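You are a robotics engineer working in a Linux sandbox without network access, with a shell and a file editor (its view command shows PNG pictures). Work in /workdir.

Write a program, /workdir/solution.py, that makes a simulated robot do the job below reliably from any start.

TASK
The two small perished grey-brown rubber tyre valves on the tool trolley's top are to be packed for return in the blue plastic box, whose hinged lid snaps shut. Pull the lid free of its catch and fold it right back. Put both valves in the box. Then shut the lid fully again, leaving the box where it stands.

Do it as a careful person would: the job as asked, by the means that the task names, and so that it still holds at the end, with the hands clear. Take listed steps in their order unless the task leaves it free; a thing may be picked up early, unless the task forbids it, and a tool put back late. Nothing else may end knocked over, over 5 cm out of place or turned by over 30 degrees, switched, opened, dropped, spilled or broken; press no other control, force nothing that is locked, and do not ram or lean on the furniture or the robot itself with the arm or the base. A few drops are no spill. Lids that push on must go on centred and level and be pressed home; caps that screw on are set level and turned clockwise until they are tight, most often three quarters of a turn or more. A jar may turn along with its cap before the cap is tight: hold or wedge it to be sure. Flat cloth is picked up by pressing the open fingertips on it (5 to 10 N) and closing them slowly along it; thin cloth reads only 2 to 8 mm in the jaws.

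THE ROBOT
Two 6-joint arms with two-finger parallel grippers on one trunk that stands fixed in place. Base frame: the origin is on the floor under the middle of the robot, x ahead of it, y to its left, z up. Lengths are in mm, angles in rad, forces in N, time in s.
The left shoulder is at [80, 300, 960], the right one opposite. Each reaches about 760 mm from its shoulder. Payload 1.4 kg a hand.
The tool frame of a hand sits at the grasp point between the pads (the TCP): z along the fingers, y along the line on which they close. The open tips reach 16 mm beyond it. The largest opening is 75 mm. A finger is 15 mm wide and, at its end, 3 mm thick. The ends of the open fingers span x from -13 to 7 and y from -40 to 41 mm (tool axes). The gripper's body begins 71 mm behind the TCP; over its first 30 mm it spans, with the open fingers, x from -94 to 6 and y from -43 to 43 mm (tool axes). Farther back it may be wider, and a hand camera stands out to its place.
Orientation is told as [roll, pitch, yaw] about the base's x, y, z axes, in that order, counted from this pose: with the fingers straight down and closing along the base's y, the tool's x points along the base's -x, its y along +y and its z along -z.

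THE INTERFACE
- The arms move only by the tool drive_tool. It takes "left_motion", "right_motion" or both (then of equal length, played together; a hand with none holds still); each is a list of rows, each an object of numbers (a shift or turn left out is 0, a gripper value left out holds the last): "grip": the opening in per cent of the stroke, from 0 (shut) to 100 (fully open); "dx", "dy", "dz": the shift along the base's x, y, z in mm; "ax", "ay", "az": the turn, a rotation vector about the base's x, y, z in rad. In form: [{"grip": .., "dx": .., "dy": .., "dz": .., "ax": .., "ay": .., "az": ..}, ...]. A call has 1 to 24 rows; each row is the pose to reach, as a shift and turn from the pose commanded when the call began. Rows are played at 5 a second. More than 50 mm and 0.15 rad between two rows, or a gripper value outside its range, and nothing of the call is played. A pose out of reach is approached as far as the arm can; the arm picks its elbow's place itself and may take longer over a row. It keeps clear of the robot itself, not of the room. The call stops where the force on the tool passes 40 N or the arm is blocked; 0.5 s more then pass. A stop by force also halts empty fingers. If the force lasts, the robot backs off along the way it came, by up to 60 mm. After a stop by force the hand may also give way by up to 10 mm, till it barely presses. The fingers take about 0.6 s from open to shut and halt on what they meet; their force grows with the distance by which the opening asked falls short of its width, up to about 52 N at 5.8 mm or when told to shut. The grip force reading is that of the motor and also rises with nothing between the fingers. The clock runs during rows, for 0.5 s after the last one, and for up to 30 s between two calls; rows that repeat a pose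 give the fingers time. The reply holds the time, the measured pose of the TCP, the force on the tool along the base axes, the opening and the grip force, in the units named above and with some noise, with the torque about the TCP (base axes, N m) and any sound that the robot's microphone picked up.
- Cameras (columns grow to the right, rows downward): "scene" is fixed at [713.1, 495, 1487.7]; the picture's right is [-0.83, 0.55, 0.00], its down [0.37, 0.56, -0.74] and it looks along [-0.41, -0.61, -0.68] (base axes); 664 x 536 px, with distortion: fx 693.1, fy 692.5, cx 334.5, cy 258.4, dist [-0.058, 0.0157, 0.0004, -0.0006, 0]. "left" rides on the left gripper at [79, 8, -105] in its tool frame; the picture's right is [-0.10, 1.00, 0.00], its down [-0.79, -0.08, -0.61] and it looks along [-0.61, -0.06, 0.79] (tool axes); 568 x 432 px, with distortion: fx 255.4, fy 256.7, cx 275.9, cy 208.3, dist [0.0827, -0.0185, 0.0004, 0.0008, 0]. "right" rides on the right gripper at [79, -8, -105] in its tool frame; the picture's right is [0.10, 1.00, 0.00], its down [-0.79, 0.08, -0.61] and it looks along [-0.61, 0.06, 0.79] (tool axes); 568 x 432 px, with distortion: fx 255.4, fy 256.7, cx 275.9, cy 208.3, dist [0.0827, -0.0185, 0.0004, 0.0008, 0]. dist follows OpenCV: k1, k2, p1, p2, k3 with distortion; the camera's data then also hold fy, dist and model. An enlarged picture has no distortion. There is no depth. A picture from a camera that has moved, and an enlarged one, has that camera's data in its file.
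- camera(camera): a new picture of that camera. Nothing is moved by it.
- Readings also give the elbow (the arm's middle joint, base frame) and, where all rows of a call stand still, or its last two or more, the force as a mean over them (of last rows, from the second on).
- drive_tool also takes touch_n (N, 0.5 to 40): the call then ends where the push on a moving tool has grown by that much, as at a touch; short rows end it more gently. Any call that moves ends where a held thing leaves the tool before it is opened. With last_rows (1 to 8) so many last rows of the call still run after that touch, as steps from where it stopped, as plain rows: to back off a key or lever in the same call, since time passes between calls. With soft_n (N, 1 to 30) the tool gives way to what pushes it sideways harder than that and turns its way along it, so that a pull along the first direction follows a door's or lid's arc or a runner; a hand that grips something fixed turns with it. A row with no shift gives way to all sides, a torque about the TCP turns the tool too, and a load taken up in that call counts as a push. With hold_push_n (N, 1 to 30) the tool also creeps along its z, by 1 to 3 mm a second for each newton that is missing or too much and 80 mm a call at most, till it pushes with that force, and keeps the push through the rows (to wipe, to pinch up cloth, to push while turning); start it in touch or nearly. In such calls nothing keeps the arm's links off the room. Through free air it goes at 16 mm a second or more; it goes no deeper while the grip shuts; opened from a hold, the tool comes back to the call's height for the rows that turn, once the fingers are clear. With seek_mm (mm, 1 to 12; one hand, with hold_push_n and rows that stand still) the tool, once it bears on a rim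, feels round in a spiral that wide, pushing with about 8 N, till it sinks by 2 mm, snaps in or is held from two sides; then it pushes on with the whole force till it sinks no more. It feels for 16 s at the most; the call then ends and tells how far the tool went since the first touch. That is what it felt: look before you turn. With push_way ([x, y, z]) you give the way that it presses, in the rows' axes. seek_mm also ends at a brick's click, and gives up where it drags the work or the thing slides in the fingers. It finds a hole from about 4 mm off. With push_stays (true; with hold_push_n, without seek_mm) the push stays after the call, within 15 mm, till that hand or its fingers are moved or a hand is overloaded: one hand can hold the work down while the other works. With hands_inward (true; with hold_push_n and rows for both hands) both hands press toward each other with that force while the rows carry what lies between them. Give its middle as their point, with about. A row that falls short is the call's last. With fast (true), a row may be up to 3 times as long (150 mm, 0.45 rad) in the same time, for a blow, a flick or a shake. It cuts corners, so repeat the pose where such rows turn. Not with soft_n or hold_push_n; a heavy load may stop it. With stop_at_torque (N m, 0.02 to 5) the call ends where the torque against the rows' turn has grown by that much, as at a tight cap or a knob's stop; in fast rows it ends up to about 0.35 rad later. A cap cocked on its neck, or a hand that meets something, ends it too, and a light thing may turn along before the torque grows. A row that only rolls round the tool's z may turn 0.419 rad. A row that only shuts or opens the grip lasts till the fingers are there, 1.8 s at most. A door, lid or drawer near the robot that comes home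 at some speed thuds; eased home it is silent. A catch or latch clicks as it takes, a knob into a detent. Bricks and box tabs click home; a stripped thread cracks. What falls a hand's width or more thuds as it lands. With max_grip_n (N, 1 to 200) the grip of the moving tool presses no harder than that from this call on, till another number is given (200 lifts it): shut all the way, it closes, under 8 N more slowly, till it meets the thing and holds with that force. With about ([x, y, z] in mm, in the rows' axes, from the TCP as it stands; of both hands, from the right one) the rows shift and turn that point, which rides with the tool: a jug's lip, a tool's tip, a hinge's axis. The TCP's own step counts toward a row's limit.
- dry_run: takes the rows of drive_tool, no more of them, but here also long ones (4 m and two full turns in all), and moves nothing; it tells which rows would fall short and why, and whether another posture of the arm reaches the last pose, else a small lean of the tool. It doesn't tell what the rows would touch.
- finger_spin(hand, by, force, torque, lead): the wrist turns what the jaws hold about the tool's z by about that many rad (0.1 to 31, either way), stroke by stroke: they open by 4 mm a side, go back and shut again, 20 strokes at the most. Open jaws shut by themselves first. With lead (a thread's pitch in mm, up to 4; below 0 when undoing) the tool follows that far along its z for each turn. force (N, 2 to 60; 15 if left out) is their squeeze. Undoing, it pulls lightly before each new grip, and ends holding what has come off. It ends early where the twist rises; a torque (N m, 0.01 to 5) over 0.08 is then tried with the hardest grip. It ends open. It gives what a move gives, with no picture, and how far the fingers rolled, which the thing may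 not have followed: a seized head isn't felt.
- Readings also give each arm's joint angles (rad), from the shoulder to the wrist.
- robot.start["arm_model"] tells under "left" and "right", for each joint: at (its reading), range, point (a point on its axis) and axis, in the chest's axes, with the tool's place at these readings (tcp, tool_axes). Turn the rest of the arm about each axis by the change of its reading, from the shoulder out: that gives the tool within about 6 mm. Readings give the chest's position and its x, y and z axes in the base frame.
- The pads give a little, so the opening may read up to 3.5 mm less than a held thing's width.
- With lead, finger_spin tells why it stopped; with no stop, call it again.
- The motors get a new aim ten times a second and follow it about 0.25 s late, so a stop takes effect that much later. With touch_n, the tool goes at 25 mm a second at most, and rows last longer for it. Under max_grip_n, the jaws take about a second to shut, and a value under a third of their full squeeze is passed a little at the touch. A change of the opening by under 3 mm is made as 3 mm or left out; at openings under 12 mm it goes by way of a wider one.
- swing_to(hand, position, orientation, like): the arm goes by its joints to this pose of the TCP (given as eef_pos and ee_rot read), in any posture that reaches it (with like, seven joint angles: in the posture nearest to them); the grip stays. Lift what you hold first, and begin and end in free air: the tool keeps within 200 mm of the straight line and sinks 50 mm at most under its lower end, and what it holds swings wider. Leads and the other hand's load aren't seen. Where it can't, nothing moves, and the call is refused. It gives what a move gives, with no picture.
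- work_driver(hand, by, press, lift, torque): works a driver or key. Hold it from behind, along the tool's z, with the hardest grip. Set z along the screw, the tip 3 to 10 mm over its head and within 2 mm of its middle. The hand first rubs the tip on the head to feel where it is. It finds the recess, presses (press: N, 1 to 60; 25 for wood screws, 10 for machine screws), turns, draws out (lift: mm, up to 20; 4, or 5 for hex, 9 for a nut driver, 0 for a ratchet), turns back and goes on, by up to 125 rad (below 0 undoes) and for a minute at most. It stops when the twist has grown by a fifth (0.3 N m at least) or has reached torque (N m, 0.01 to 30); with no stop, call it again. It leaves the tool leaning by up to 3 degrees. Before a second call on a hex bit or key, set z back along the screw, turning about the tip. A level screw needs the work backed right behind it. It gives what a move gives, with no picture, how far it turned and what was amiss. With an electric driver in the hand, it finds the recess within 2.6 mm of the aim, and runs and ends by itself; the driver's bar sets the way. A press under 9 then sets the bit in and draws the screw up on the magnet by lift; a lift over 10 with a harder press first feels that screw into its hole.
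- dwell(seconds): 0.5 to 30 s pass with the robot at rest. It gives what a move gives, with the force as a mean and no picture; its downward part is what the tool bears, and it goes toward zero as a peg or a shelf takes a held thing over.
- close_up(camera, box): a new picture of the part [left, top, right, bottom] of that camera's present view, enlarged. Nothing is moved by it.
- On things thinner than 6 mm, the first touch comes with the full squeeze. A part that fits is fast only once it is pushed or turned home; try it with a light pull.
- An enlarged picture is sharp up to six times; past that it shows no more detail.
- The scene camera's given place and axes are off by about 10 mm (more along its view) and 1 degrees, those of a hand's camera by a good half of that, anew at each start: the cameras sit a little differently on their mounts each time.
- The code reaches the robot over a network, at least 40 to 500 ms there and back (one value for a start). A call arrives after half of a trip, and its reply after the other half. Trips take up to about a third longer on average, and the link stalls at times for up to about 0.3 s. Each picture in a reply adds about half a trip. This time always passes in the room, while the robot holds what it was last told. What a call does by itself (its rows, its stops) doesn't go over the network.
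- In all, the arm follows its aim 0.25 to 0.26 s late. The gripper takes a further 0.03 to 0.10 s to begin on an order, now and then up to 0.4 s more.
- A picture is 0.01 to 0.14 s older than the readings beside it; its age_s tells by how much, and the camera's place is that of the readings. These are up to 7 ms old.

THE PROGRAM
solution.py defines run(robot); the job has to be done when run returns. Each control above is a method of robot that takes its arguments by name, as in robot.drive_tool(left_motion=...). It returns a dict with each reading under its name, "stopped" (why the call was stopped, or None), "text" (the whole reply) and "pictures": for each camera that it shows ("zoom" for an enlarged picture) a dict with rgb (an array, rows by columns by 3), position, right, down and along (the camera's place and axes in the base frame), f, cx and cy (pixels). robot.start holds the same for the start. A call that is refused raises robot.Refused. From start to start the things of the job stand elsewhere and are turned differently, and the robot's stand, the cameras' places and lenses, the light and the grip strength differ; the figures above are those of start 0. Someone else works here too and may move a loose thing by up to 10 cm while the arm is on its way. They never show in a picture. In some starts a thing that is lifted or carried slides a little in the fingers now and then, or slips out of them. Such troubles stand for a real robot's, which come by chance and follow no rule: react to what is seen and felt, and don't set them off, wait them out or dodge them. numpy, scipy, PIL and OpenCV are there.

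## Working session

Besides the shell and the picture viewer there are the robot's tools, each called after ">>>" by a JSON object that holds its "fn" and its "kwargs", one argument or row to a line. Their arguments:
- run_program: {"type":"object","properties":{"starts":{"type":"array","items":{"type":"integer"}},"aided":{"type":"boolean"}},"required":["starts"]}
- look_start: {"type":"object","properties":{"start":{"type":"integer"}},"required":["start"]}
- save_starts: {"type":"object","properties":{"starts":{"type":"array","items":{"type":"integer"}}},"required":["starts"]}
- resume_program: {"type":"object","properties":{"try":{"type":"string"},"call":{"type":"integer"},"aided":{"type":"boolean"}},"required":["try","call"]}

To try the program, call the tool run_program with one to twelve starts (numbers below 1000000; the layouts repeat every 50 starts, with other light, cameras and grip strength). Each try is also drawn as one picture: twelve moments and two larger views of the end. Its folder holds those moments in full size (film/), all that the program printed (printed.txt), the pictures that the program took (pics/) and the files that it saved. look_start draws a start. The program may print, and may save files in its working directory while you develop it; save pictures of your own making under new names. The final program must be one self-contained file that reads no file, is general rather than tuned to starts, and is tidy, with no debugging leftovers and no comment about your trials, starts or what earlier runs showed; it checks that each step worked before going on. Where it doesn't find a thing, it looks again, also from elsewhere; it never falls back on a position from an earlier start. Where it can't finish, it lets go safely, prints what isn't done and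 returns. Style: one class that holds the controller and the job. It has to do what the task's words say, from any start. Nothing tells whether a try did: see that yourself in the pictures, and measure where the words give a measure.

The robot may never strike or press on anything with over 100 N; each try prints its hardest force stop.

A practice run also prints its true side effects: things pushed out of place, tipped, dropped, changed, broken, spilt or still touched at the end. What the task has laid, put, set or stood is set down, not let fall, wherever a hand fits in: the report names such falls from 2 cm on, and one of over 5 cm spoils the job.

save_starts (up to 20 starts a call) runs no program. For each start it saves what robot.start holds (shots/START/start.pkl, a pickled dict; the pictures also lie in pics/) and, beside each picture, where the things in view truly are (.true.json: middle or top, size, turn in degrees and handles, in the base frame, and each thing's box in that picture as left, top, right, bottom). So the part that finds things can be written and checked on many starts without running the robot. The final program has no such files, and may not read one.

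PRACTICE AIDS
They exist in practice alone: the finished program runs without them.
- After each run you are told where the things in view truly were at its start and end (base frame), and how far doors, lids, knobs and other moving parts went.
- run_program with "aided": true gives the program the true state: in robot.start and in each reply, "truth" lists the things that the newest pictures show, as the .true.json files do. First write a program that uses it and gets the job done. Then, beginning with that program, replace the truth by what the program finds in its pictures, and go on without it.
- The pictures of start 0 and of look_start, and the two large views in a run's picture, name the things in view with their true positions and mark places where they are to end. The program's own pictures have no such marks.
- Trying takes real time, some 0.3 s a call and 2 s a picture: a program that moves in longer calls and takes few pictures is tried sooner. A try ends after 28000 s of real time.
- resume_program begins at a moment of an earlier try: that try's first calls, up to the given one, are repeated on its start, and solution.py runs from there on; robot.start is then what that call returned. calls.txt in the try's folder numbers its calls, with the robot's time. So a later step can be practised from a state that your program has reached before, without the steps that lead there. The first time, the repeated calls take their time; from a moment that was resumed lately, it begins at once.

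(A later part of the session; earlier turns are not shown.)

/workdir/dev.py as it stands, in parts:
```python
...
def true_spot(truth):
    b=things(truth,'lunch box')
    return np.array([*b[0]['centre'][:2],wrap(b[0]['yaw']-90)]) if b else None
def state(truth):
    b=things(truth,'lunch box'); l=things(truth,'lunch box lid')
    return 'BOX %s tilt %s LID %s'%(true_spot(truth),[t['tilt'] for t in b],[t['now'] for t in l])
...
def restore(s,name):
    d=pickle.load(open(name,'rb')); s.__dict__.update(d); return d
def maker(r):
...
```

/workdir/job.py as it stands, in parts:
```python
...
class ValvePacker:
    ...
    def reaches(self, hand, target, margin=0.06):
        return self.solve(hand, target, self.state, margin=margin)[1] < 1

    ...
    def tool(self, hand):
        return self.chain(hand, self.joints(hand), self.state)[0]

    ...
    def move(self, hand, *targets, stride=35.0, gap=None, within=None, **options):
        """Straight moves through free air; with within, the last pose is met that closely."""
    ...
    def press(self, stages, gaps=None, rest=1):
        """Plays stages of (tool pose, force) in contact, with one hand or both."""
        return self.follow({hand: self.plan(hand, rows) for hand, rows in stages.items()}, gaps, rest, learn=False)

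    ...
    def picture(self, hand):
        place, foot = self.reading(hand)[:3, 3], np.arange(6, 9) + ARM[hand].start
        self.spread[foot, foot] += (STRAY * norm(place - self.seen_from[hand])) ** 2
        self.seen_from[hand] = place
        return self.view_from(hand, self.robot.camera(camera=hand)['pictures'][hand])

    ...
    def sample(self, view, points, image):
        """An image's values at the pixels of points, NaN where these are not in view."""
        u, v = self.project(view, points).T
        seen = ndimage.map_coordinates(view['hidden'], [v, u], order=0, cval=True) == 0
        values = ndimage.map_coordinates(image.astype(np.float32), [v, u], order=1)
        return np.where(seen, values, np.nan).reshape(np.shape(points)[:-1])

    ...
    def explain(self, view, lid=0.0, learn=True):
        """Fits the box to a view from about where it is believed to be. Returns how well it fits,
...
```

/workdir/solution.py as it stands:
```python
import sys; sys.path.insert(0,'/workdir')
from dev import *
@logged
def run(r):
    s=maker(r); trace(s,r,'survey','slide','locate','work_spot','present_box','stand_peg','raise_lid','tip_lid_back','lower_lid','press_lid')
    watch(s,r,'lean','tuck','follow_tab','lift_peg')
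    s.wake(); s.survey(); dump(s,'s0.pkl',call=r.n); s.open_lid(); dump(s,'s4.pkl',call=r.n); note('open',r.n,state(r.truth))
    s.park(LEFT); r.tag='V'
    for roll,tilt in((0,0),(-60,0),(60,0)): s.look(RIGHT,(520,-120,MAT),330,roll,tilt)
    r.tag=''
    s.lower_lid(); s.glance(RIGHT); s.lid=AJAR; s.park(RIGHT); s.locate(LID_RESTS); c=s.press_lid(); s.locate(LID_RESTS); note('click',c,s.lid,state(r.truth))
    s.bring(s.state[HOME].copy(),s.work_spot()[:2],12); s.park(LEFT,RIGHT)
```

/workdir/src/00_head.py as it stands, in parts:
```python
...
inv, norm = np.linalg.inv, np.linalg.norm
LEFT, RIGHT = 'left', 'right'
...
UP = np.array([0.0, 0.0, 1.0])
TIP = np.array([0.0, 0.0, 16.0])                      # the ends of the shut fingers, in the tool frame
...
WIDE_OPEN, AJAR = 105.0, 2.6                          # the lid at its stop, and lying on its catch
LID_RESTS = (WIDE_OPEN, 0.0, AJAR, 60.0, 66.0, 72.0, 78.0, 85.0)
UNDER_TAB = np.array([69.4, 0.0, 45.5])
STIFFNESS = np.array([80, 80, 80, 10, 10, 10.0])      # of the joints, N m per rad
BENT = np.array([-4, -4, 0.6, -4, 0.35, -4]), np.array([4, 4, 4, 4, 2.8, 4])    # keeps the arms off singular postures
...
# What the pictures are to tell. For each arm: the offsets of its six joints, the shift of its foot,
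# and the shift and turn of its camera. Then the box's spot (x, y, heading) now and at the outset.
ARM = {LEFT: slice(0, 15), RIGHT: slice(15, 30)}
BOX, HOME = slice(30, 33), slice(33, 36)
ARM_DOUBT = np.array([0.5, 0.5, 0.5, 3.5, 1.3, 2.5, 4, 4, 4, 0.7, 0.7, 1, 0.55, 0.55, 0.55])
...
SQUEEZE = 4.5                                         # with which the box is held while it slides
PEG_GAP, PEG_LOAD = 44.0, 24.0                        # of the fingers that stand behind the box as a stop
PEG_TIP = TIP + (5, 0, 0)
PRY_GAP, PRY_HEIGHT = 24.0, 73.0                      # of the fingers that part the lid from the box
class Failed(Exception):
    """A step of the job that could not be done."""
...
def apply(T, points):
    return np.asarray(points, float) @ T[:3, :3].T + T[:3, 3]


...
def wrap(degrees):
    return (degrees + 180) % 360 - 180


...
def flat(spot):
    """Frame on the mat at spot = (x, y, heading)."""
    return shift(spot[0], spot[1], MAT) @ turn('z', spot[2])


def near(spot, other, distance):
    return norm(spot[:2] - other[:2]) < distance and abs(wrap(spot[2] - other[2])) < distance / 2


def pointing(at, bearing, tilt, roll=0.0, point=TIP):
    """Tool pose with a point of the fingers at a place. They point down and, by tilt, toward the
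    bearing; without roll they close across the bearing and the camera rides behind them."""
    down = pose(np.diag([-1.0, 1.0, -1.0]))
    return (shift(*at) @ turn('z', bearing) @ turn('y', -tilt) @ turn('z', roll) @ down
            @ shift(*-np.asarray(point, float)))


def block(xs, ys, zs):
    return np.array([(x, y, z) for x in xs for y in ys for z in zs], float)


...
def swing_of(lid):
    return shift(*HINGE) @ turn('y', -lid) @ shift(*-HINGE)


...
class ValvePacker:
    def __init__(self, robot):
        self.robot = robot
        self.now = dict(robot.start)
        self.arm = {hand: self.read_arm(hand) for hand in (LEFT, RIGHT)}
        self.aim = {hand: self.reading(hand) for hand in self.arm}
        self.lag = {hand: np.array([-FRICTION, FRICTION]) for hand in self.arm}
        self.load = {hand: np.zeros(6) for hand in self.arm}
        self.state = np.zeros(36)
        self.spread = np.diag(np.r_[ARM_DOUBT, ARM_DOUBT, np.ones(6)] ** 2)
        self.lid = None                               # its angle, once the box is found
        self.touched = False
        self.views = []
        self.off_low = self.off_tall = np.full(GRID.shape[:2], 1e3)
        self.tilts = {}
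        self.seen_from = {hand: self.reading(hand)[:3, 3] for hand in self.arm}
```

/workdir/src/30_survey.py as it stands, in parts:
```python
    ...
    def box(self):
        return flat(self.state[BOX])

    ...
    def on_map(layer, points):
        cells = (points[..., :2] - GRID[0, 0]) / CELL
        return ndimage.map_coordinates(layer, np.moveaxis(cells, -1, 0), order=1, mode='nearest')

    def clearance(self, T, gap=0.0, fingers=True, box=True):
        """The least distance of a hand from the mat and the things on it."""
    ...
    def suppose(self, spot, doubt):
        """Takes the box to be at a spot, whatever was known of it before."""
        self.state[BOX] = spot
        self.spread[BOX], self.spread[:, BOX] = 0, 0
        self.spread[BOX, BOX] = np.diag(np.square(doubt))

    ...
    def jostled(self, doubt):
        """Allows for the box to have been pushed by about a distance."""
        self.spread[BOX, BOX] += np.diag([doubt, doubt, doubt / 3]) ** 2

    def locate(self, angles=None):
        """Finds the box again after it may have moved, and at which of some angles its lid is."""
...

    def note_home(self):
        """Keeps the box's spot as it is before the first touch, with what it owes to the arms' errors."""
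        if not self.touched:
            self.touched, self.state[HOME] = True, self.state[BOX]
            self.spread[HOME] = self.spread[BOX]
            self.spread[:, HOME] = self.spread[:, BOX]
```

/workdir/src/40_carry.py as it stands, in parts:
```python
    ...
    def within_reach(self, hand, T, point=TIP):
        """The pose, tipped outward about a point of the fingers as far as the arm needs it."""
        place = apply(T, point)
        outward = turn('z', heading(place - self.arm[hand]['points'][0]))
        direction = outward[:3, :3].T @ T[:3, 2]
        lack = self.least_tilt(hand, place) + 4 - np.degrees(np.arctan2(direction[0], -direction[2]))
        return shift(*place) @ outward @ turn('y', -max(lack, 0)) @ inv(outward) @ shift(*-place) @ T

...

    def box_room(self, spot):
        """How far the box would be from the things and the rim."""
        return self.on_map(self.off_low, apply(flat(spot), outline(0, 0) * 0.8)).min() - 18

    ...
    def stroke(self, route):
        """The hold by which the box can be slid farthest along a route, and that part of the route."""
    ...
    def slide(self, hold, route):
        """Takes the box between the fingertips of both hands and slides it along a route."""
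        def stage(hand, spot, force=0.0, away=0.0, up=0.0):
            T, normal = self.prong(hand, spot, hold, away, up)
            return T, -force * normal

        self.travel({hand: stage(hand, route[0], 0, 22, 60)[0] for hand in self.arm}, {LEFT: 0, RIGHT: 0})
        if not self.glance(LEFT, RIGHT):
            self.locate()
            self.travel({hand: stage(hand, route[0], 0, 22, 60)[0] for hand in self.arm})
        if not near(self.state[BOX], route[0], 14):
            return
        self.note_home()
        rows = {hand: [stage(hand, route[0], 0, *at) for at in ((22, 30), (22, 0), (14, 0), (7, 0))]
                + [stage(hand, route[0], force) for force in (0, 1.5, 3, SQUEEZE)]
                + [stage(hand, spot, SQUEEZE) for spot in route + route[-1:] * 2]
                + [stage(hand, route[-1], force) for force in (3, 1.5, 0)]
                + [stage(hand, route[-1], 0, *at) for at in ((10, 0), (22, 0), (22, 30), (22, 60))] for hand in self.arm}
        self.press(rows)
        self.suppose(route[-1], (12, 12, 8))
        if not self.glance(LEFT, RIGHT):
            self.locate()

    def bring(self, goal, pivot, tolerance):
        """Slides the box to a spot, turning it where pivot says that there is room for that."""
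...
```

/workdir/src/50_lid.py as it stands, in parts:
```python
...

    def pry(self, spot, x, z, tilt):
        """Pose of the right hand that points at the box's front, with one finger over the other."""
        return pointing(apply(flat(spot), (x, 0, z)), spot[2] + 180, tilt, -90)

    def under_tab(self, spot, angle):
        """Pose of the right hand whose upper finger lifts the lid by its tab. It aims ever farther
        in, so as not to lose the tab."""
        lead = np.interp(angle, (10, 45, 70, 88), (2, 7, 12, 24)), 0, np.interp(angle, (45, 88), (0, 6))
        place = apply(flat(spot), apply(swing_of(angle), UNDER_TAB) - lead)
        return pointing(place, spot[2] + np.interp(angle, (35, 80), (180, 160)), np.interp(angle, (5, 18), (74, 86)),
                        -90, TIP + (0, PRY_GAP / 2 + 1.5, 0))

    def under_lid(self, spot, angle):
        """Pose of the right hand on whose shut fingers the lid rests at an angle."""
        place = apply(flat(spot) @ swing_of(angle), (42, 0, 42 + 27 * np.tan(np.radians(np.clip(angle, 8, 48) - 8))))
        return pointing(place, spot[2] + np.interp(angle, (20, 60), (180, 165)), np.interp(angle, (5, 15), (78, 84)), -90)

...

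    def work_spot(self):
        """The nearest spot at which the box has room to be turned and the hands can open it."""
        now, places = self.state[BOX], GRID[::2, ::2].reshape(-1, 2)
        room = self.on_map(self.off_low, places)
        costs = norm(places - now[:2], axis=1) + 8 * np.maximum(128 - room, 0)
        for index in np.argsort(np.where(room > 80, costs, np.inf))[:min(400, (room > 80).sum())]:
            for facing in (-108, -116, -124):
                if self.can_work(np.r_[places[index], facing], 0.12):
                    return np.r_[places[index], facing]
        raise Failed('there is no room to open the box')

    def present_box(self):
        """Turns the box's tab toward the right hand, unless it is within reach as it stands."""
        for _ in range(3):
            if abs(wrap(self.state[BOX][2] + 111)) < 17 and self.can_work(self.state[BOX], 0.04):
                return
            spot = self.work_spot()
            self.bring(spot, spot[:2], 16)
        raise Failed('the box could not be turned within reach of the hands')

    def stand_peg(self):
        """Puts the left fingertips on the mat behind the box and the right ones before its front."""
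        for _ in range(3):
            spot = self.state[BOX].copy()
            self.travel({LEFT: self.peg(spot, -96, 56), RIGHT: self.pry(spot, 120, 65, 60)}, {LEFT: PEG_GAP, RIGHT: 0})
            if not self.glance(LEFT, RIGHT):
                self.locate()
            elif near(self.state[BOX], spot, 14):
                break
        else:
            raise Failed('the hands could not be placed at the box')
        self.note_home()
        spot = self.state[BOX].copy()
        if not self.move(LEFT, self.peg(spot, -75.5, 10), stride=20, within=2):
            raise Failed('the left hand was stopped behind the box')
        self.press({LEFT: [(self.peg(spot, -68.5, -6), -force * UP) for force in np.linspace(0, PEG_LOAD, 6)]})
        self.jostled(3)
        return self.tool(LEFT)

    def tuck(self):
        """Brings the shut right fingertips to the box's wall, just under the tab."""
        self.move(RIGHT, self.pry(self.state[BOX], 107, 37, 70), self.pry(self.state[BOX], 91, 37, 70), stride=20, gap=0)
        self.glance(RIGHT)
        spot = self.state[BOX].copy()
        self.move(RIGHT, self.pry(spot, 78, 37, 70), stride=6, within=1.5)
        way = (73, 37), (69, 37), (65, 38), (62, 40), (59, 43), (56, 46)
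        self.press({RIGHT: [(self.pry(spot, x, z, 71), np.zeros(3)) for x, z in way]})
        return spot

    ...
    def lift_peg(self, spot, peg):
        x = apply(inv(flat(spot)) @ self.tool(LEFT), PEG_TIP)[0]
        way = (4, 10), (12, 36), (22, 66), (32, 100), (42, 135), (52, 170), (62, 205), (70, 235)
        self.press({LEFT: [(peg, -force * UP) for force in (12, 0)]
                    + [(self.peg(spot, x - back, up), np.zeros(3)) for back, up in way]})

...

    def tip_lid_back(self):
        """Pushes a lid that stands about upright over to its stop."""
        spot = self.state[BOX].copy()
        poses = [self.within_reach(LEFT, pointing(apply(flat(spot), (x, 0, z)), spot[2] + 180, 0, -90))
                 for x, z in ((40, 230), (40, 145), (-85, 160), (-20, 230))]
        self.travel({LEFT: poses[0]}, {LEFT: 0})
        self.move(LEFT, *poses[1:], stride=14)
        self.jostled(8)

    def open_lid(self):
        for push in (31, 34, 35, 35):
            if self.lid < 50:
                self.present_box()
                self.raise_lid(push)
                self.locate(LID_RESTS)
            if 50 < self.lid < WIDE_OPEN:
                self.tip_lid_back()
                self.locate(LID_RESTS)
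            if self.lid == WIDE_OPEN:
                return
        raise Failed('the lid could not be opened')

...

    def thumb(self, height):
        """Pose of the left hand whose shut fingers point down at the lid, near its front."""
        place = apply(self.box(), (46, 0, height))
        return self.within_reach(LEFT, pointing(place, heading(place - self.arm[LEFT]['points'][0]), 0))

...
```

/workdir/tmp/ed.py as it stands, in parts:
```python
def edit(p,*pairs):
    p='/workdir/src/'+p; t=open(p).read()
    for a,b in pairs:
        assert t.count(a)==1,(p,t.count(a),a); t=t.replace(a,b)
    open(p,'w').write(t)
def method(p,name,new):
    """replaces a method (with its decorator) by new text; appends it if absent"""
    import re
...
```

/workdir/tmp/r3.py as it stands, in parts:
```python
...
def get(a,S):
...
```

View /workdir/tmp/m.png

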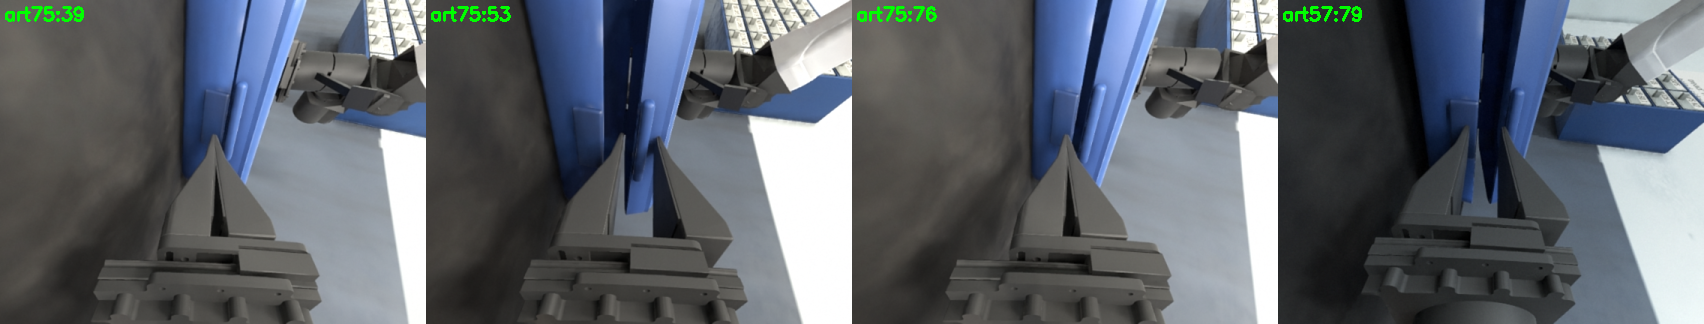

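```bash
cd /workdir/tmp; python - <<'E'
from ed import *
s=open('../src/50_lid.py').read()
head=s[:s.index('    def under_tab')]
peg=s[s.index('    def stand_peg'):s.index('    def tuck')]
tail=s[s.index('    def thumb'):]
ws=s[s.index('    def work_spot'):s.index('    def present_box')].replace("self.can_work(np.r_[places[index], facing], 0.12)","self.can_work(np.r_[places[index], facing], spare=1)")
head=head.replace('''    def pry(self, spot, x, z, tilt):
        """Pose of the right hand that points at the box's front, with one finger over the other."""
        return pointing(apply(flat(spot), (x, 0, z)), spot[2] + 180, tilt, -90)
''','''    def pry(self, spot, x, z, tilt, gap=0.0):
        """Pose of the right hand that points at the box's front with one finger over the other,
        by the tip of the lower one."""
        return pointing(apply(flat(spot), (x, 0, z)), spot[2] + 180, tilt, -90, TIP - (0, gap / 2, 0))
''')
new=head+'''    def under_lid(self, spot, angle, gap=0.0):
        """Pose of the right hand on whose lower finger the lid rests at an angle."""
        depth = 43 + 26 * np.tan(np.radians(np.clip(angle, 8, 52) - 8))
        return pointing(apply(flat(spot) @ swing_of(angle), (42, 0, depth)), spot[2] + np.interp(angle, (25, 75), (180, 160)),
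                        np.interp(angle, (5, 15), (79, 84)), -90, TIP - (0, gap / 2, 0))

    def behind_lid(self, spot, angle):
        """Pose of the left hand whose shut fingers touch the lid's outside at an angle."""
        place = apply(flat(spot) @ swing_of(angle), (30, 0, 75))
        return self.within_reach(LEFT, pointing(place, spot[2], 38, 90))

    def can_work(self, spot, spare=0):
        """Whether both hands can get at a box that stands at this spot, if asked with room to spare."""
        tips, margin = apply(flat(spot), [(-77, -25, 0), (-77, 25, 0), (-90, 0, 0)]), 0.04 + 0.08 * spare
        poses = [(LEFT, self.peg(spot)), (LEFT, self.behind_lid(spot, 115)), (RIGHT, self.under_lid(spot, 76, FORK_GAP)),
                 (RIGHT, self.pry(spot, 110 + 15 * spare, 38, 70)), (RIGHT, self.pry(spot, 40, PRY_HEIGHT, 88))]
        return (abs(wrap(spot[2] + 112)) < 19 and self.on_map(self.off_low, tips).min() > 12 + 10 * spare
                and abs(poses[0][1][2, 1]) < 0.4 - margin
                and all(self.clearance(T, fingers=False, box=False) > -4 and self.reaches(hand, T, margin) for hand, T in poses))

'''+ws+'''    def present_box(self):
        """Turns the box's tab toward the right hand, unless it is within reach as it stands."""
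        if not self.can_work(self.state[BOX]):
            goal = self.work_spot()
            if not self.bring(goal, goal[:2], lambda spot: near(spot, goal, 10) or self.can_work(spot)):
                raise Failed('the box could not be turned within reach of the hands')

'''+peg+'''    def lift_peg(self, peg):
        spot = self.state[BOX].copy()
        x = apply(inv(flat(spot)) @ self.tool(LEFT), PEG_TIP)[0]
        way = (4, 10), (12, 36), (22, 66), (32, 100), (42, 135), (52, 170), (62, 205), (70, 235)
        self.press({LEFT: [(peg, -force * UP) for force in (12, 0)]
                    + [(self.peg(spot, x - back, up), np.zeros(3)) for back, up in way]})

    def seam(self, view):
        """The width of the dark gap between box and lid in a view of the box's front."""
        heights, places = np.arange(28, 66, 0.25), np.r_[-74:-40:4, 42:76:4]
        points = apply(self.box(), block((69.4,), places, heights)).reshape(len(places), -1, 3)
        lines = self.sample(view, points, view['rgb'][..., 2])
        lines = lines[np.isfinite(lines).all(1)]
        if len(lines) < 3:
            raise Failed("the lid's seam could not be seen")
        walls = np.minimum(np.median(lines[:, :40], axis=1), np.median(lines[:, -32:], axis=1))
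        return 0.25 * np.median((lines < 0.65 * walls[:, None]).sum(1))

    def face_seam(self):
        """Looks at the box's front from close by and tells whether the lid is off its catch."""
        self.move(RIGHT, self.pry(self.state[BOX], 95, 45, 72), stride=20)
        view = self.picture(RIGHT)
        self.lid = AJAR if self.seam(view) > 4.5 else 0.0
        self.explain(view, self.lid)
        return self.lid == AJAR

    def tips(self, spot, gap=0.0):
        """Where the right fingertips are in the box frame: their middle or, given their gap, the lower one."""
        return apply(inv(flat(spot)) @ self.tool(RIGHT), TIP - (0, gap / 2, 0))

    def lean(self, spot, peg, steps, gap=0.0):
        """Pushes the box against the peg with the right fingertips, in steps of
        (retreat, height, tilt, force). The push aims at the hinge, where the peg bears."""
        front, (x, _, height) = flat(spot)[:3, 0], self.tips(spot)
        rows = {LEFT: [], RIGHT: []}
        for back, z, tilt, force in steps:
            slope = (min(height - gap / 3, z) - 41) / 143
            rows[RIGHT].append((self.pry(spot, x + back, z, tilt), -force * (front + slope * UP)))
            rows[LEFT].append((peg, (2 + 0.45 * force) * front - PEG_LOAD * UP))
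        return self.press(rows, {RIGHT: gap}, rest=2) and self.tips(spot)[0] > 15

    def spring_catch(self, peg, push):
        """The box is too light to stay down when its tab is pulled. So it is pressed against the peg,
        a little tipped, for the lower finger to hold its wall while the upper one lifts the tab."""
        spot = self.state[BOX].copy()
        self.move(RIGHT, self.pry(spot, 90, 37, 70), self.pry(spot, 78, 37, 70), stride=8, gap=0, within=1.5)
        way = (73, 37), (69, 37), (65, 38), (62, 40), (59, 43), (56, 46)
        done = self.press({RIGHT: [(self.pry(spot, x, z, 71), np.zeros(3)) for x, z in way]})
        for step in (0, 44, 74, 3), (-2, 52, 78, 6), (-3, 66, 84, 7):
            done = done and self.lean(spot, peg, [step])
        z, lack = PRY_HEIGHT + 10, 0.0
        for wanted in (6, 7, 18, push - 2, push):
            aim, force = z, min(wanted + lack, push + 5)
            done = done and self.lean(spot, peg, [(0, aim, 90, force)])
            z += 0.5 * (PRY_HEIGHT - self.tips(spot)[2])
            lack = np.clip(lack + 0.7 * (wanted - norm(self.now['right_wrist_force'])), 0, 6)
        done = done and self.lean(spot, peg, [(0, aim - 6, 90, force)], PRY_GAP)
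        down = (1, 70, 87, 22), (2, 63, 84, 14), (4, 56, 81, 8), (6, 50, 78, 5), (8, 45, 75, 3), (10, 41, 72, 2), (12, 39, 70, 0)
        done = done and self.lean(spot, peg, down, PRY_GAP)
        x, _, z = self.tips(spot)
        self.move(RIGHT, self.pry(spot, max(x, 60) + 16, max(z - 3, 39), 70), stride=8)
        self.state[BOX][:2] += flat(spot)[:2, 0] * np.clip(x - 64, -25, 0)
        self.jostled(6)

    def slip_under(self):
        """Slides the lower right finger into the gap under the lid; tells whether it got in."""
        spot = self.state[BOX].copy()
        for height in (49, 46, 52, 43, 55):
            self.move(RIGHT, self.pry(spot, 86, height, 80, FORK_GAP), stride=10, gap=FORK_GAP)
            self.move(RIGHT, self.pry(spot, 77, height, 80, FORK_GAP), stride=4, within=1.2)
            way = (73, 0), (69, 0), (65, 0), (61, -1), (56, -1), (51, 0), (46, 2), (42, 5)
            self.press({RIGHT: [(self.pry(spot, x, height + up, 80, FORK_GAP), np.zeros(3)) for x, up in way]})
            if self.tips(spot, FORK_GAP)[0] < 52:
                return True
        self.move(RIGHT, self.pry(spot, 100, 55, 76, FORK_GAP), stride=10)
        return False

    def raise_lid(self):
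        """Frees the lid of its catch and folds it back."""
        peg = self.stand_peg()
        for push in (30, 33):
            if not self.face_seam():
                self.spring_catch(peg, push)
        if (self.lid == AJAR or self.face_seam()) and self.slip_under():
            self.lift_peg(peg)
            spot = self.state[BOX].copy()
            self.move(RIGHT, *[self.under_lid(spot, angle, FORK_GAP) for angle in np.arange(10, 90, 4.3)])
            self.move(RIGHT, self.under_lid(spot, 60, FORK_GAP), self.pry(spot, 60, 160, 80, FORK_GAP))
        else:
            self.lift_peg(peg)
        self.jostled(12)

'''+s[s.index('    def tip_lid_back'):s.index('    def thumb')].replace("for push in (31, 34, 35, 35):","for _ in range(3):").replace("self.raise_lid(push)","self.raise_lid()")+tail
open('../src/50_lid.py','w').write(new)
edit('00_head.py',("UNDER_TAB = np.array([69.4, 0.0, 45.5])\n",""),("PEG_TIP =","FORK_GAP = 50.0                                       # of the fingers that lie either side of the lid\nPEG_TIP ="),
 ("Then the box's spot (x, y, heading) now and at the outset.","Then the box's spot (x, y, heading)."),("BOX, HOME = slice(30, 33), slice(33, 36)","BOX = slice(30, 33)"),
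 ("np.zeros(36)","np.zeros(33)"),("ARM_DOUBT, np.ones(6)]","ARM_DOUBT, np.ones(3)]"),("self.touched = False","self.outset = None                            # state and spread before the box was first touched"))
method('30_survey.py','note_home','''    def note_home(self):
        """Keeps what is known as it is before the box is first touched."""
        self.outset = self.outset or (self.state.copy(), self.spread.copy())

    def home(self):
        """Where the box stood at the outset. What is believed of the arms has drifted since then;
        a view that is read with both beliefs tells by how much."""
        view = self.locate()
        kept = self.state, self.spread
        self.state, self.spread = (part.copy() for part in self.outset)
        self.suppose(kept[0][BOX], (30, 30, 8))
        self.explain(view, self.lid)
        drift = kept[0][BOX] - self.state[BOX]
        self.state, self.spread = kept
        return self.outset[0][BOX] + drift
''')
method('40_carry.py','bring','''    def bring(self, goal, pivot, arrived):
        """Slides the box toward a spot until arrived says so, turning it where pivot has room for that."""
        for _ in range(9):
            spot = self.state[BOX].copy()
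            left_to_turn = wrap(goal[2] - spot[2])
            if arrived(spot):
                return True
            corners = [spot, np.r_[goal[:2], spot[2] + left_to_turn]]
            if abs(left_to_turn) > 15:
                corners[1:1] = np.r_[pivot, spot[2]], np.r_[pivot, spot[2] + left_to_turn]
            route = [spot] + [step for a, b in zip(corners, corners[1:]) for step in self.way(a, b)]
            hold, usable = self.stroke(route)
            if len(usable) < 2:
                break
            self.slide(hold, usable)
        return arrived(self.state[BOX])
''')
edit('40_carry.py',("        rows = {hand: [stage(hand, route[0], 0, *at)","        beyond = route[-1] + np.clip(route[-1] - route[max(len(route) - 4, 0)], -TRAIL, TRAIL)\n        rows = {hand: [stage(hand, route[0], 0, *at)"),
 ("for spot in route + route[-1:] * 2]","for spot in route + [beyond] * 3]"),
 ("[stage(hand, route[-1], force) for force in (3, 1.5, 0)]","[stage(hand, (route[-1] + beyond) / 2, force) for force in (3, 1.5, 0)]"))
method('40_carry.py','box_room','')
edit('00_head.py',("PEG_GAP, PEG_LOAD","TRAIL = np.array([4.0, 4.0, 4.0])                     # by which the sliding box stays behind the hands\nPEG_GAP, PEG_LOAD"))
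E
cd ..; python build.py; python - <<'E'
s=open('/workdir/dev.py').read()
s=s.replace("s.__dict__.update(d); return d","s.__dict__.update(d); s.state=s.state[:33]; s.spread=s.spread[:33,:33]; return d")
open('/workdir/dev.py','w').write(s)
E
cd tmp; cat > r4.py <<'E'
from r3 import *
for a,S in [(a,'051_start75/s0.pkl') for a in('051_start75:39','051_start75:76','051_start75:102','051_start75:32','051_start75:69')]+[(a,'051_start57/s4.pkl') for a in('051_start57:63','051_start57:98')]+[(a,'050_start78/s3.pkl') for a in('050_start78:43','050_start78:8','049_start78:8')]:
    try: s,v,now=get(a,S)
    except IndexError: print(a,'-'); continue
    if 'arm' : ts=true_spot(now['truth'])
    out=[]
    for e in((0,0,0),(0,8,0),(0,-8,3)):
        s.state[BOX]=ts+e; out.append(s.seam(v))
    print(a,state(now['truth'])[-12:],out,s.tips(ts))
E
python r4.py
```

```text
Traceback (most recent call last):
  File "/workdir/tmp/r4.py", line 8, in <module>
    s.state[BOX]=ts+e; out.append(s.seam(v))
                                  ~~~~~~^^^
  File "/workdir/job.py", line 931, in seam
    raise Failed("the lid's seam could not be seen")
job.Failed: the lid's seam could not be seen
```

```bash
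cd /workdir; ls; wc -l src/*; cat build.py; cat src/00_head.py src/10_arms.py
```

```text
__pycache__
build.py
dev.py
job.py
kit.py
lib.py
pics
plan_test.py
runs
shots
solution.py
src
start0
tmp
vis.py
  190 src/00_head.py
  146 src/10_arms.py
  192 src/20_sight.py
  224 src/30_survey.py
   95 src/40_carry.py
  212 src/50_lid.py
 1059 total
import glob,sys
code=''.join(open(f).read() for f in sorted(glob.glob('/workdir/src/*.py')))
open('/workdir/job.py','w').write(code)
if 'final' in sys.argv: open('/workdir/solution.py','w').write(code)
"""Pack two tyre valves into the snap-lid box on the tool trolley.

Lengths are in mm, angles in degrees unless they are joint angles, forces in N. Poses are 4 x 4
matrices. The box frame lies on the mat under the box's middle, with x toward the lid's tab.
"""
import itertools

import cv2
import numpy as np
from scipy import ndimage
from scipy.spatial.transform import Rotation

inv, norm = np.linalg.inv, np.linalg.norm

LEFT, RIGHT = 'left', 'right'
OTHER = {LEFT: RIGHT, RIGHT: LEFT}
UP = np.array([0.0, 0.0, 1.0])
TIP = np.array([0.0, 0.0, 16.0])                      # the ends of the shut fingers, in the tool frame
MAT = 770.0                                           # height of the trolley's top
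HINGE = np.array([-71.0, 0.0, 44.0])                  # in the box frame
WIDE_OPEN, AJAR = 105.0, 2.6                          # the lid at its stop, and lying on its catch
LID_RESTS = (WIDE_OPEN, 0.0, AJAR, 60.0, 66.0, 72.0, 78.0, 85.0)
STIFFNESS = np.array([80, 80, 80, 10, 10, 10.0])      # of the joints, N m per rad
BENT = np.array([-4, -4, 0.6, -4, 0.35, -4]), np.array([4, 4, 4, 4, 2.8, 4])    # keeps the arms off singular postures
FRICTION = np.array([3, 13, 10, 5, 6, 4]) * 1e-3      # by which a joint trails its aim, rad

# What the pictures are to tell. For each arm: the offsets of its six joints, the shift of its foot,
# and the shift and turn of its camera. Then the box's spot (x, y, heading).
ARM = {LEFT: slice(0, 15), RIGHT: slice(15, 30)}
BOX = slice(30, 33)
ARM_DOUBT = np.array([0.5, 0.5, 0.5, 3.5, 1.3, 2.5, 4, 4, 4, 0.7, 0.7, 1, 0.55, 0.55, 0.55])
VIEW_DOUBT = np.array([0.8, 0.8, 0.8, 0.15, 0.15, 0.15])
STRAY = 0.03                                          # by which an arm's error changes along its way
GOOD_FIT = 0.87
FINGER_EDGES = np.array([[(-13, 37.3, 6.7), (-32.4, 37.3, -23.1)], [(5.7, 37.3, 6.4), (10.3, 37.6, -45.6)],
                         [(6.8, 41.1, 6.5), (8.7, 44, -17.5)], [(9.2, 48, -27.6), (10.9, 56.8, -53.4)]])

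CELL = 5.0                                            # of the map of the trolley's top
GRID = np.stack(np.meshgrid(np.arange(250, 900, CELL), np.arange(-450, 520, CELL), indexing='ij'), -1)
LOW, TALL = 22.0, 200.0                               # heights allowed for flat and for bulky things
SQUEEZE = 4.5                                         # with which the box is held while it slides
TRAIL = np.array([4.0, 4.0, 4.0])                     # by which the sliding box stays behind the hands
PEG_GAP, PEG_LOAD = 44.0, 24.0                        # of the fingers that stand behind the box as a stop
FORK_GAP = 50.0                                       # of the fingers that lie either side of the lid
PEG_TIP = TIP + (5, 0, 0)
PRY_GAP, PRY_HEIGHT = 24.0, 73.0                      # of the fingers that part the lid from the box


class Failed(Exception):
    """A step of the job that could not be done."""


def pose(turn=np.eye(3), place=(0, 0, 0)):
    T = np.eye(4)
    T[:3, :3], T[:3, 3] = turn, place
    return T


def rot(vector):
    return cv2.Rodrigues(np.asarray(vector, float))[0]


def shift(x=0.0, y=0.0, z=0.0):
    return pose(place=(x, y, z))


def turn(axis, degrees):
    return pose(rot(np.radians(degrees) * np.eye(3)['xyz'.index(axis)]))


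def apply(T, points):
    return np.asarray(points, float) @ T[:3, :3].T + T[:3, 3]


def twist(A, B):
    """Shift and rotation vector, along the base axes, that lead from pose A to pose B."""
    return np.r_[B[:3, 3] - A[:3, 3], Rotation.from_matrix(B[:3, :3] @ A[:3, :3].T).as_rotvec()]


def nudge(step):
    """Pose from a shift and a rotation vector in degrees."""
    return pose(rot(np.radians(step[3:])), step[:3])


def nudge_of(T):
    return np.r_[T[:3, 3], np.degrees(Rotation.from_matrix(T[:3, :3]).as_rotvec())]


def moved(T, step):
    return pose(rot(step[3:]) @ T[:3, :3], T[:3, 3] + step[:3])


def wrap(degrees):
    return (degrees + 180) % 360 - 180


def heading(vector):
    return np.degrees(np.arctan2(vector[1], vector[0]))


def flat(spot):
    """Frame on the mat at spot = (x, y, heading)."""
    return shift(spot[0], spot[1], MAT) @ turn('z', spot[2])


def near(spot, other, distance):
    return norm(spot[:2] - other[:2]) < distance and abs(wrap(spot[2] - other[2])) < distance / 2


def pointing(at, bearing, tilt, roll=0.0, point=TIP):
    """Tool pose with a point of the fingers at a place. They point down and, by tilt, toward the
    bearing; without roll they close across the bearing and the camera rides behind them."""
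    down = pose(np.diag([-1.0, 1.0, -1.0]))
    return (shift(*at) @ turn('z', bearing) @ turn('y', -tilt) @ turn('z', roll) @ down
            @ shift(*-np.asarray(point, float)))


def block(xs, ys, zs):
    return np.array([(x, y, z) for x in xs for y in ys for z in zs], float)


def hull_of(mask):
    hull = np.zeros(mask.shape, np.uint8)
    if mask.any():
        cv2.fillConvexPoly(hull, cv2.convexHull(cv2.findNonZero(mask.astype(np.uint8))), 1)
    return hull > 0


def outline(inset, z, steps=6):
    """The box's rounded outline at a height, drawn in by inset."""
    angles = np.concatenate([np.linspace(0, np.pi / 2, steps) + k * np.pi / 2 for k in range(4)])
    middles = np.repeat([(42.3, 77.9), (-42.3, 77.9), (-42.3, -77.9), (42.3, -77.9)], steps, axis=0)
    return np.c_[middles + max(27.1 - inset, 4) * np.c_[np.cos(angles), np.sin(angles)], np.full(4 * steps, z)]


def rod(x, z, radius, ys):
    angles = np.arange(10) * np.pi / 5
    return np.array([(x + radius * np.cos(a), y, z + radius * np.sin(a)) for a in angles for y in ys])


def swing_of(lid):
    return shift(*HINGE) @ turn('y', -lid) @ shift(*-HINGE)


def box_parts(lid=0.0):
    """Corner points of the box's convex parts, with the lid open by an angle."""
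    swung = swing_of(lid)
    base = np.vstack([outline(*ring) for ring in ((9.8, 0), (6.3, 3.6), (0, 43))])
    cover = np.vstack([outline(*ring) for ring in ((0, 44.5), (2.7, 67.1), (4.3, 68.2), (9.4, 72.1), (25.1, 73.8))])
    tab = np.vstack([rod(71.8, 50, 3.5, (-33.5, 33.5)), block((62, 71.8), (-34.5, 34.5), (47, 53))])
    return [base, apply(swung, cover), apply(swung, tab), block((60, 71.9), (-23.9, 23.9), (22.3, 42)),
            rod(-70.3, 44, 4, (38.4, 77.8)), rod(-70.3, 44, 4, (-77.8, -38.4))]


def beside_box(points):
    """How far points of the box frame lie outside its upright walls."""
    return norm(np.maximum(abs(points[..., :2]) - (42.3, 77.9), 0), axis=-1) - 27.1


def hand_parts(gap):
    """Corner points of the hand's convex parts in the tool frame: fingers, body, wrist and camera."""
    finger = np.vstack([block((-4, 7), (gap / 2, gap / 2 + 3), (16,)), block((-80, 7), (gap / 2, gap / 2 + 30), (-58,))])
    return [finger, finger * [1, -1, 1], block((-94, 7), (-46, 46), (-68, -101)), block((-84, -4), (-40, 40), (-101, -220)),
            block((0, 60), (-12, 12), (-105, -130)), block((60, 100), (-25, 25), (-92, -130))]


def fill(part, count=5):
    """Points throughout a part with eight corners."""
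    corners = part[np.lexsort(part.T)].reshape(2, 2, 2, 3)
    weights = np.linspace([1, 0], [0, 1], count)
    return np.einsum('ai,bj,ck,ijkx->abcx', weights, weights, weights, corners).reshape(-1, 3)


class ValvePacker:
    def __init__(self, robot):
        self.robot = robot
        self.now = dict(robot.start)
        self.arm = {hand: self.read_arm(hand) for hand in (LEFT, RIGHT)}
        self.aim = {hand: self.reading(hand) for hand in self.arm}
        self.lag = {hand: np.array([-FRICTION, FRICTION]) for hand in self.arm}
        self.load = {hand: np.zeros(6) for hand in self.arm}
        self.state = np.zeros(33)
        self.spread = np.diag(np.r_[ARM_DOUBT, ARM_DOUBT, np.ones(3)] ** 2)
        self.lid = None                               # its angle, once the box is found
        self.outset = None                            # state and spread before the box was first touched
        self.views = []
        self.off_low = self.off_tall = np.full(GRID.shape[:2], 1e3)
        self.tilts = {}
        self.seen_from = {hand: self.reading(hand)[:3, 3] for hand in self.arm}

    # ------------------------------------------------------------------ arms

    def read_arm(self, hand):
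        model, used = self.now['arm_model'][hand], [0, 1, 3, 4, 5, 6]
        chest = pose(np.array(self.now['chest axes']).T, self.now['chest position'])
        axes = np.array(model['axis'])[used] @ chest[:3, :3].T
        tool_turn = Rotation.from_matrix(chest[:3, :3] @ np.array(model['tool_axes']).T).as_matrix()
        return dict(at=np.array(model['at'])[used], range=np.array(model['range'])[used].T,
                    points=apply(chest, np.array(model['point'])[used]),
                    axes=axes / norm(axes, axis=1)[:, None],
                    tool=pose(tool_turn, apply(chest, model['tcp'])))

    def chain(self, hand, joints, state=None):
        """The tool's pose, and a point on and the direction of each joint's axis: as the motors
        read them or, given a state, as they truly are."""
        arm, T, points, axes = self.arm[hand], np.eye(4), [], []
        if state is not None:
            offsets = np.radians(state[ARM[hand]][:6])
            levers = np.cross(arm['axes'], arm['tool'][:3, 3] - arm['points'])
            T, joints = shift(*state[ARM[hand]][6:9] - offsets @ levers), joints + offsets
        for point, axis, angle in zip(arm['points'], arm['axes'], joints - arm['at']):
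            points.append(apply(T, point))
            axes.append(T[:3, :3] @ axis)
            R = rot(axis * angle)
            T = T @ pose(R, point - R @ point)
        return T @ arm['tool'], np.array(points), np.array(axes)

    def solve(self, hand, target, state, seed=None, margin=0.01):
        """Joint angles for a pose of the tool, and by how much they miss it."""
        low, high = self.arm[hand]['range']
        if state is not None:
            low, high = np.maximum(low, BENT[0]), np.minimum(high, BENT[1])
        joints = self.arm[hand]['at'] if seed is None else seed
        for _ in range(40):
            T, points, axes = self.chain(hand, joints, state)
            miss = twist(T, target) * [1, 1, 1, 200, 200, 200]
            J = np.vstack([np.cross(axes, T[:3, 3] - points).T, 200 * axes.T])
            step = np.linalg.solve(J.T @ J + 60 * np.eye(6), J.T @ miss)
            before, joints = joints, np.clip(joints + step / max(1, abs(step).max() / 0.4), low + margin, high - margin)
            if abs(joints - before).max() < 2e-4:
                break
        return joints, norm(miss)

    def reaches(self, hand, target, margin=0.06):
        return self.solve(hand, target, self.state, margin=margin)[1] < 1

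    def reading(self, hand):
        R = Rotation.from_euler('xyz', self.now[hand + '_ee_rot']).as_matrix()
        return pose(R @ np.diag([-1.0, 1.0, -1.0]), self.now[hand + '_eef_pos'])

    def joints(self, hand, T=None):
        seed = np.array(self.now[hand + '_joint angles'])[[0, 1, 3, 4, 5, 6]]
        return self.solve(hand, self.reading(hand) if T is None else T, None, seed, margin=-0.2)[0]

    def tool(self, hand):
        return self.chain(hand, self.joints(hand), self.state)[0]

    def gap(self, hand):
        return self.now[hand + '_finger_gap']

    def drive(self, paths, gaps=None, **options):
        """Plays lists of commanded poses; tells whether they were played to their end."""
        count = max(map(len, paths.values()))
        for first in range(0, count, 24):
            motions = {}
            for hand, path in paths.items():
                part = (path + path[-1:] * count)[first:min(first + 24, count)]
                grip = {'grip': float(gaps[hand]) / 0.75} if hand in (gaps or {}) else {}
                motions[hand + '_motion'] = [
                    dict(zip(('dx', 'dy', 'dz', 'ax', 'ay', 'az'), twist(self.aim[hand], T).tolist()), **grip)
                    for T in part]
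                self.aim[hand] = part[-1]
            reply = self.robot.drive_tool(**motions, **options)
            self.now.update(reply)
            if reply['stopped'] or 'out of reach' in reply['text']:
                for hand in paths:
                    self.aim[hand], self.load[hand] = self.reading(hand), np.zeros(6)
                return False
        return True

    def follow(self, plans, gaps=None, rest=0, learn=True, **options):
        """Plays lists of (joint angles, joint torques), aiming beyond them by friction and load."""
        paths, ways = {}, {}
        for hand, plan in plans.items():
            joints, last = self.joints(hand), self.aim[hand]
            T, points, axes = self.chain(hand, joints)
            levers = np.maximum(norm(np.cross(axes, T[:3, 3] - points), axis=1), 60)
            lead = np.clip(self.joints(hand, last) - joints - self.load[hand] / STIFFNESS, *self.lag[hand])
            way, path = np.full(6, -1), []
            for goal, torques in plan:
                turning = abs(goal - joints) * levers > 0.35
                way = np.where(turning, goal > joints, way)
                lead = np.where(turning, np.where(goal > joints, self.lag[hand][1], self.lag[hand][0]), lead)
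                joints = np.where(turning, goal, joints)
                aim = np.clip(joints + lead + torques / STIFFNESS, *(self.arm[hand]['range'] + [[0.004], [-0.004]]))
                step = twist(last, self.chain(hand, aim)[0])
                rows = int(max(norm(step[:3]) / 48, norm(step[3:]) / 0.145)) + 1
                path += [moved(last, step * (row + 1) / rows) for row in range(rows)]
                last = path[-1]
            paths[hand], ways[hand], self.load[hand] = path + [last] * rest, way, torques
        done = self.drive(paths, gaps, **options)
        for hand in plans if done and learn else ():
            miss = plans[hand][-1][0] - self.joints(hand)
            for joint in np.flatnonzero(ways[hand] >= 0):
                side = ways[hand][joint]
                limits = sorted([0, (2 * side - 1) * 2.5 * FRICTION[joint]])
                self.lag[hand][side, joint] = np.clip(self.lag[hand][side, joint] + 0.8 * miss[joint], *limits)
        return done

    def plan(self, hand, stages):
        """Joint angles and torques for stages of (tool pose, force that the fingertips exert)."""
        joints, rows = self.joints(hand), []
        for T, force in stages:
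            joints, _ = self.solve(hand, T, self.state, joints)
            T, points, axes = self.chain(hand, joints, self.state)
            rows.append((joints, np.cross(axes, apply(T, TIP) - points) @ force / 1000))
        return rows

    @staticmethod
    def line(start, end, stride=35.0, force=np.zeros(3)):
        step = twist(start, end)
        rows = int(max(norm(step[:3]) / stride, norm(step[3:]) / 0.11)) + 1
        return [(moved(start, step * (row + 1) / rows), force) for row in range(rows)]

    def move(self, hand, *targets, stride=35.0, gap=None, within=None, **options):
        """Straight moves through free air; with within, the last pose is met that closely."""
        stages = [(self.tool(hand), None)]
        for T in targets:
            stages += self.line(stages[-1][0], T, stride)
        done = self.follow({hand: self.plan(hand, stages[1:])}, None if gap is None else {hand: gap}, **options)
        for _ in range(3 if within else 0):
            if not done or norm(self.tool(hand)[:3, 3] - targets[-1][:3, 3]) < within:
                break
            done = self.follow({hand: self.plan(hand, stages[-1:])}, rest=1)
        return done

    def joint_line(self, hand, start, end):
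        samples = [self.chain(hand, joints)[0] for joints in np.linspace(start, end, 9)]
        steps = np.array([twist(A, B) for A, B in zip(samples, samples[1:])])
        rows = int(8 * max(norm(steps[:, :3], axis=1).max() / 44, norm(steps[:, 3:], axis=1).max() / 0.135)) + 1
        return np.linspace(start, end, rows + 1)[1:]

    def press(self, stages, gaps=None, rest=1):
        """Plays stages of (tool pose, force) in contact, with one hand or both."""
        return self.follow({hand: self.plan(hand, rows) for hand, rows in stages.items()}, gaps, rest, learn=False)
```

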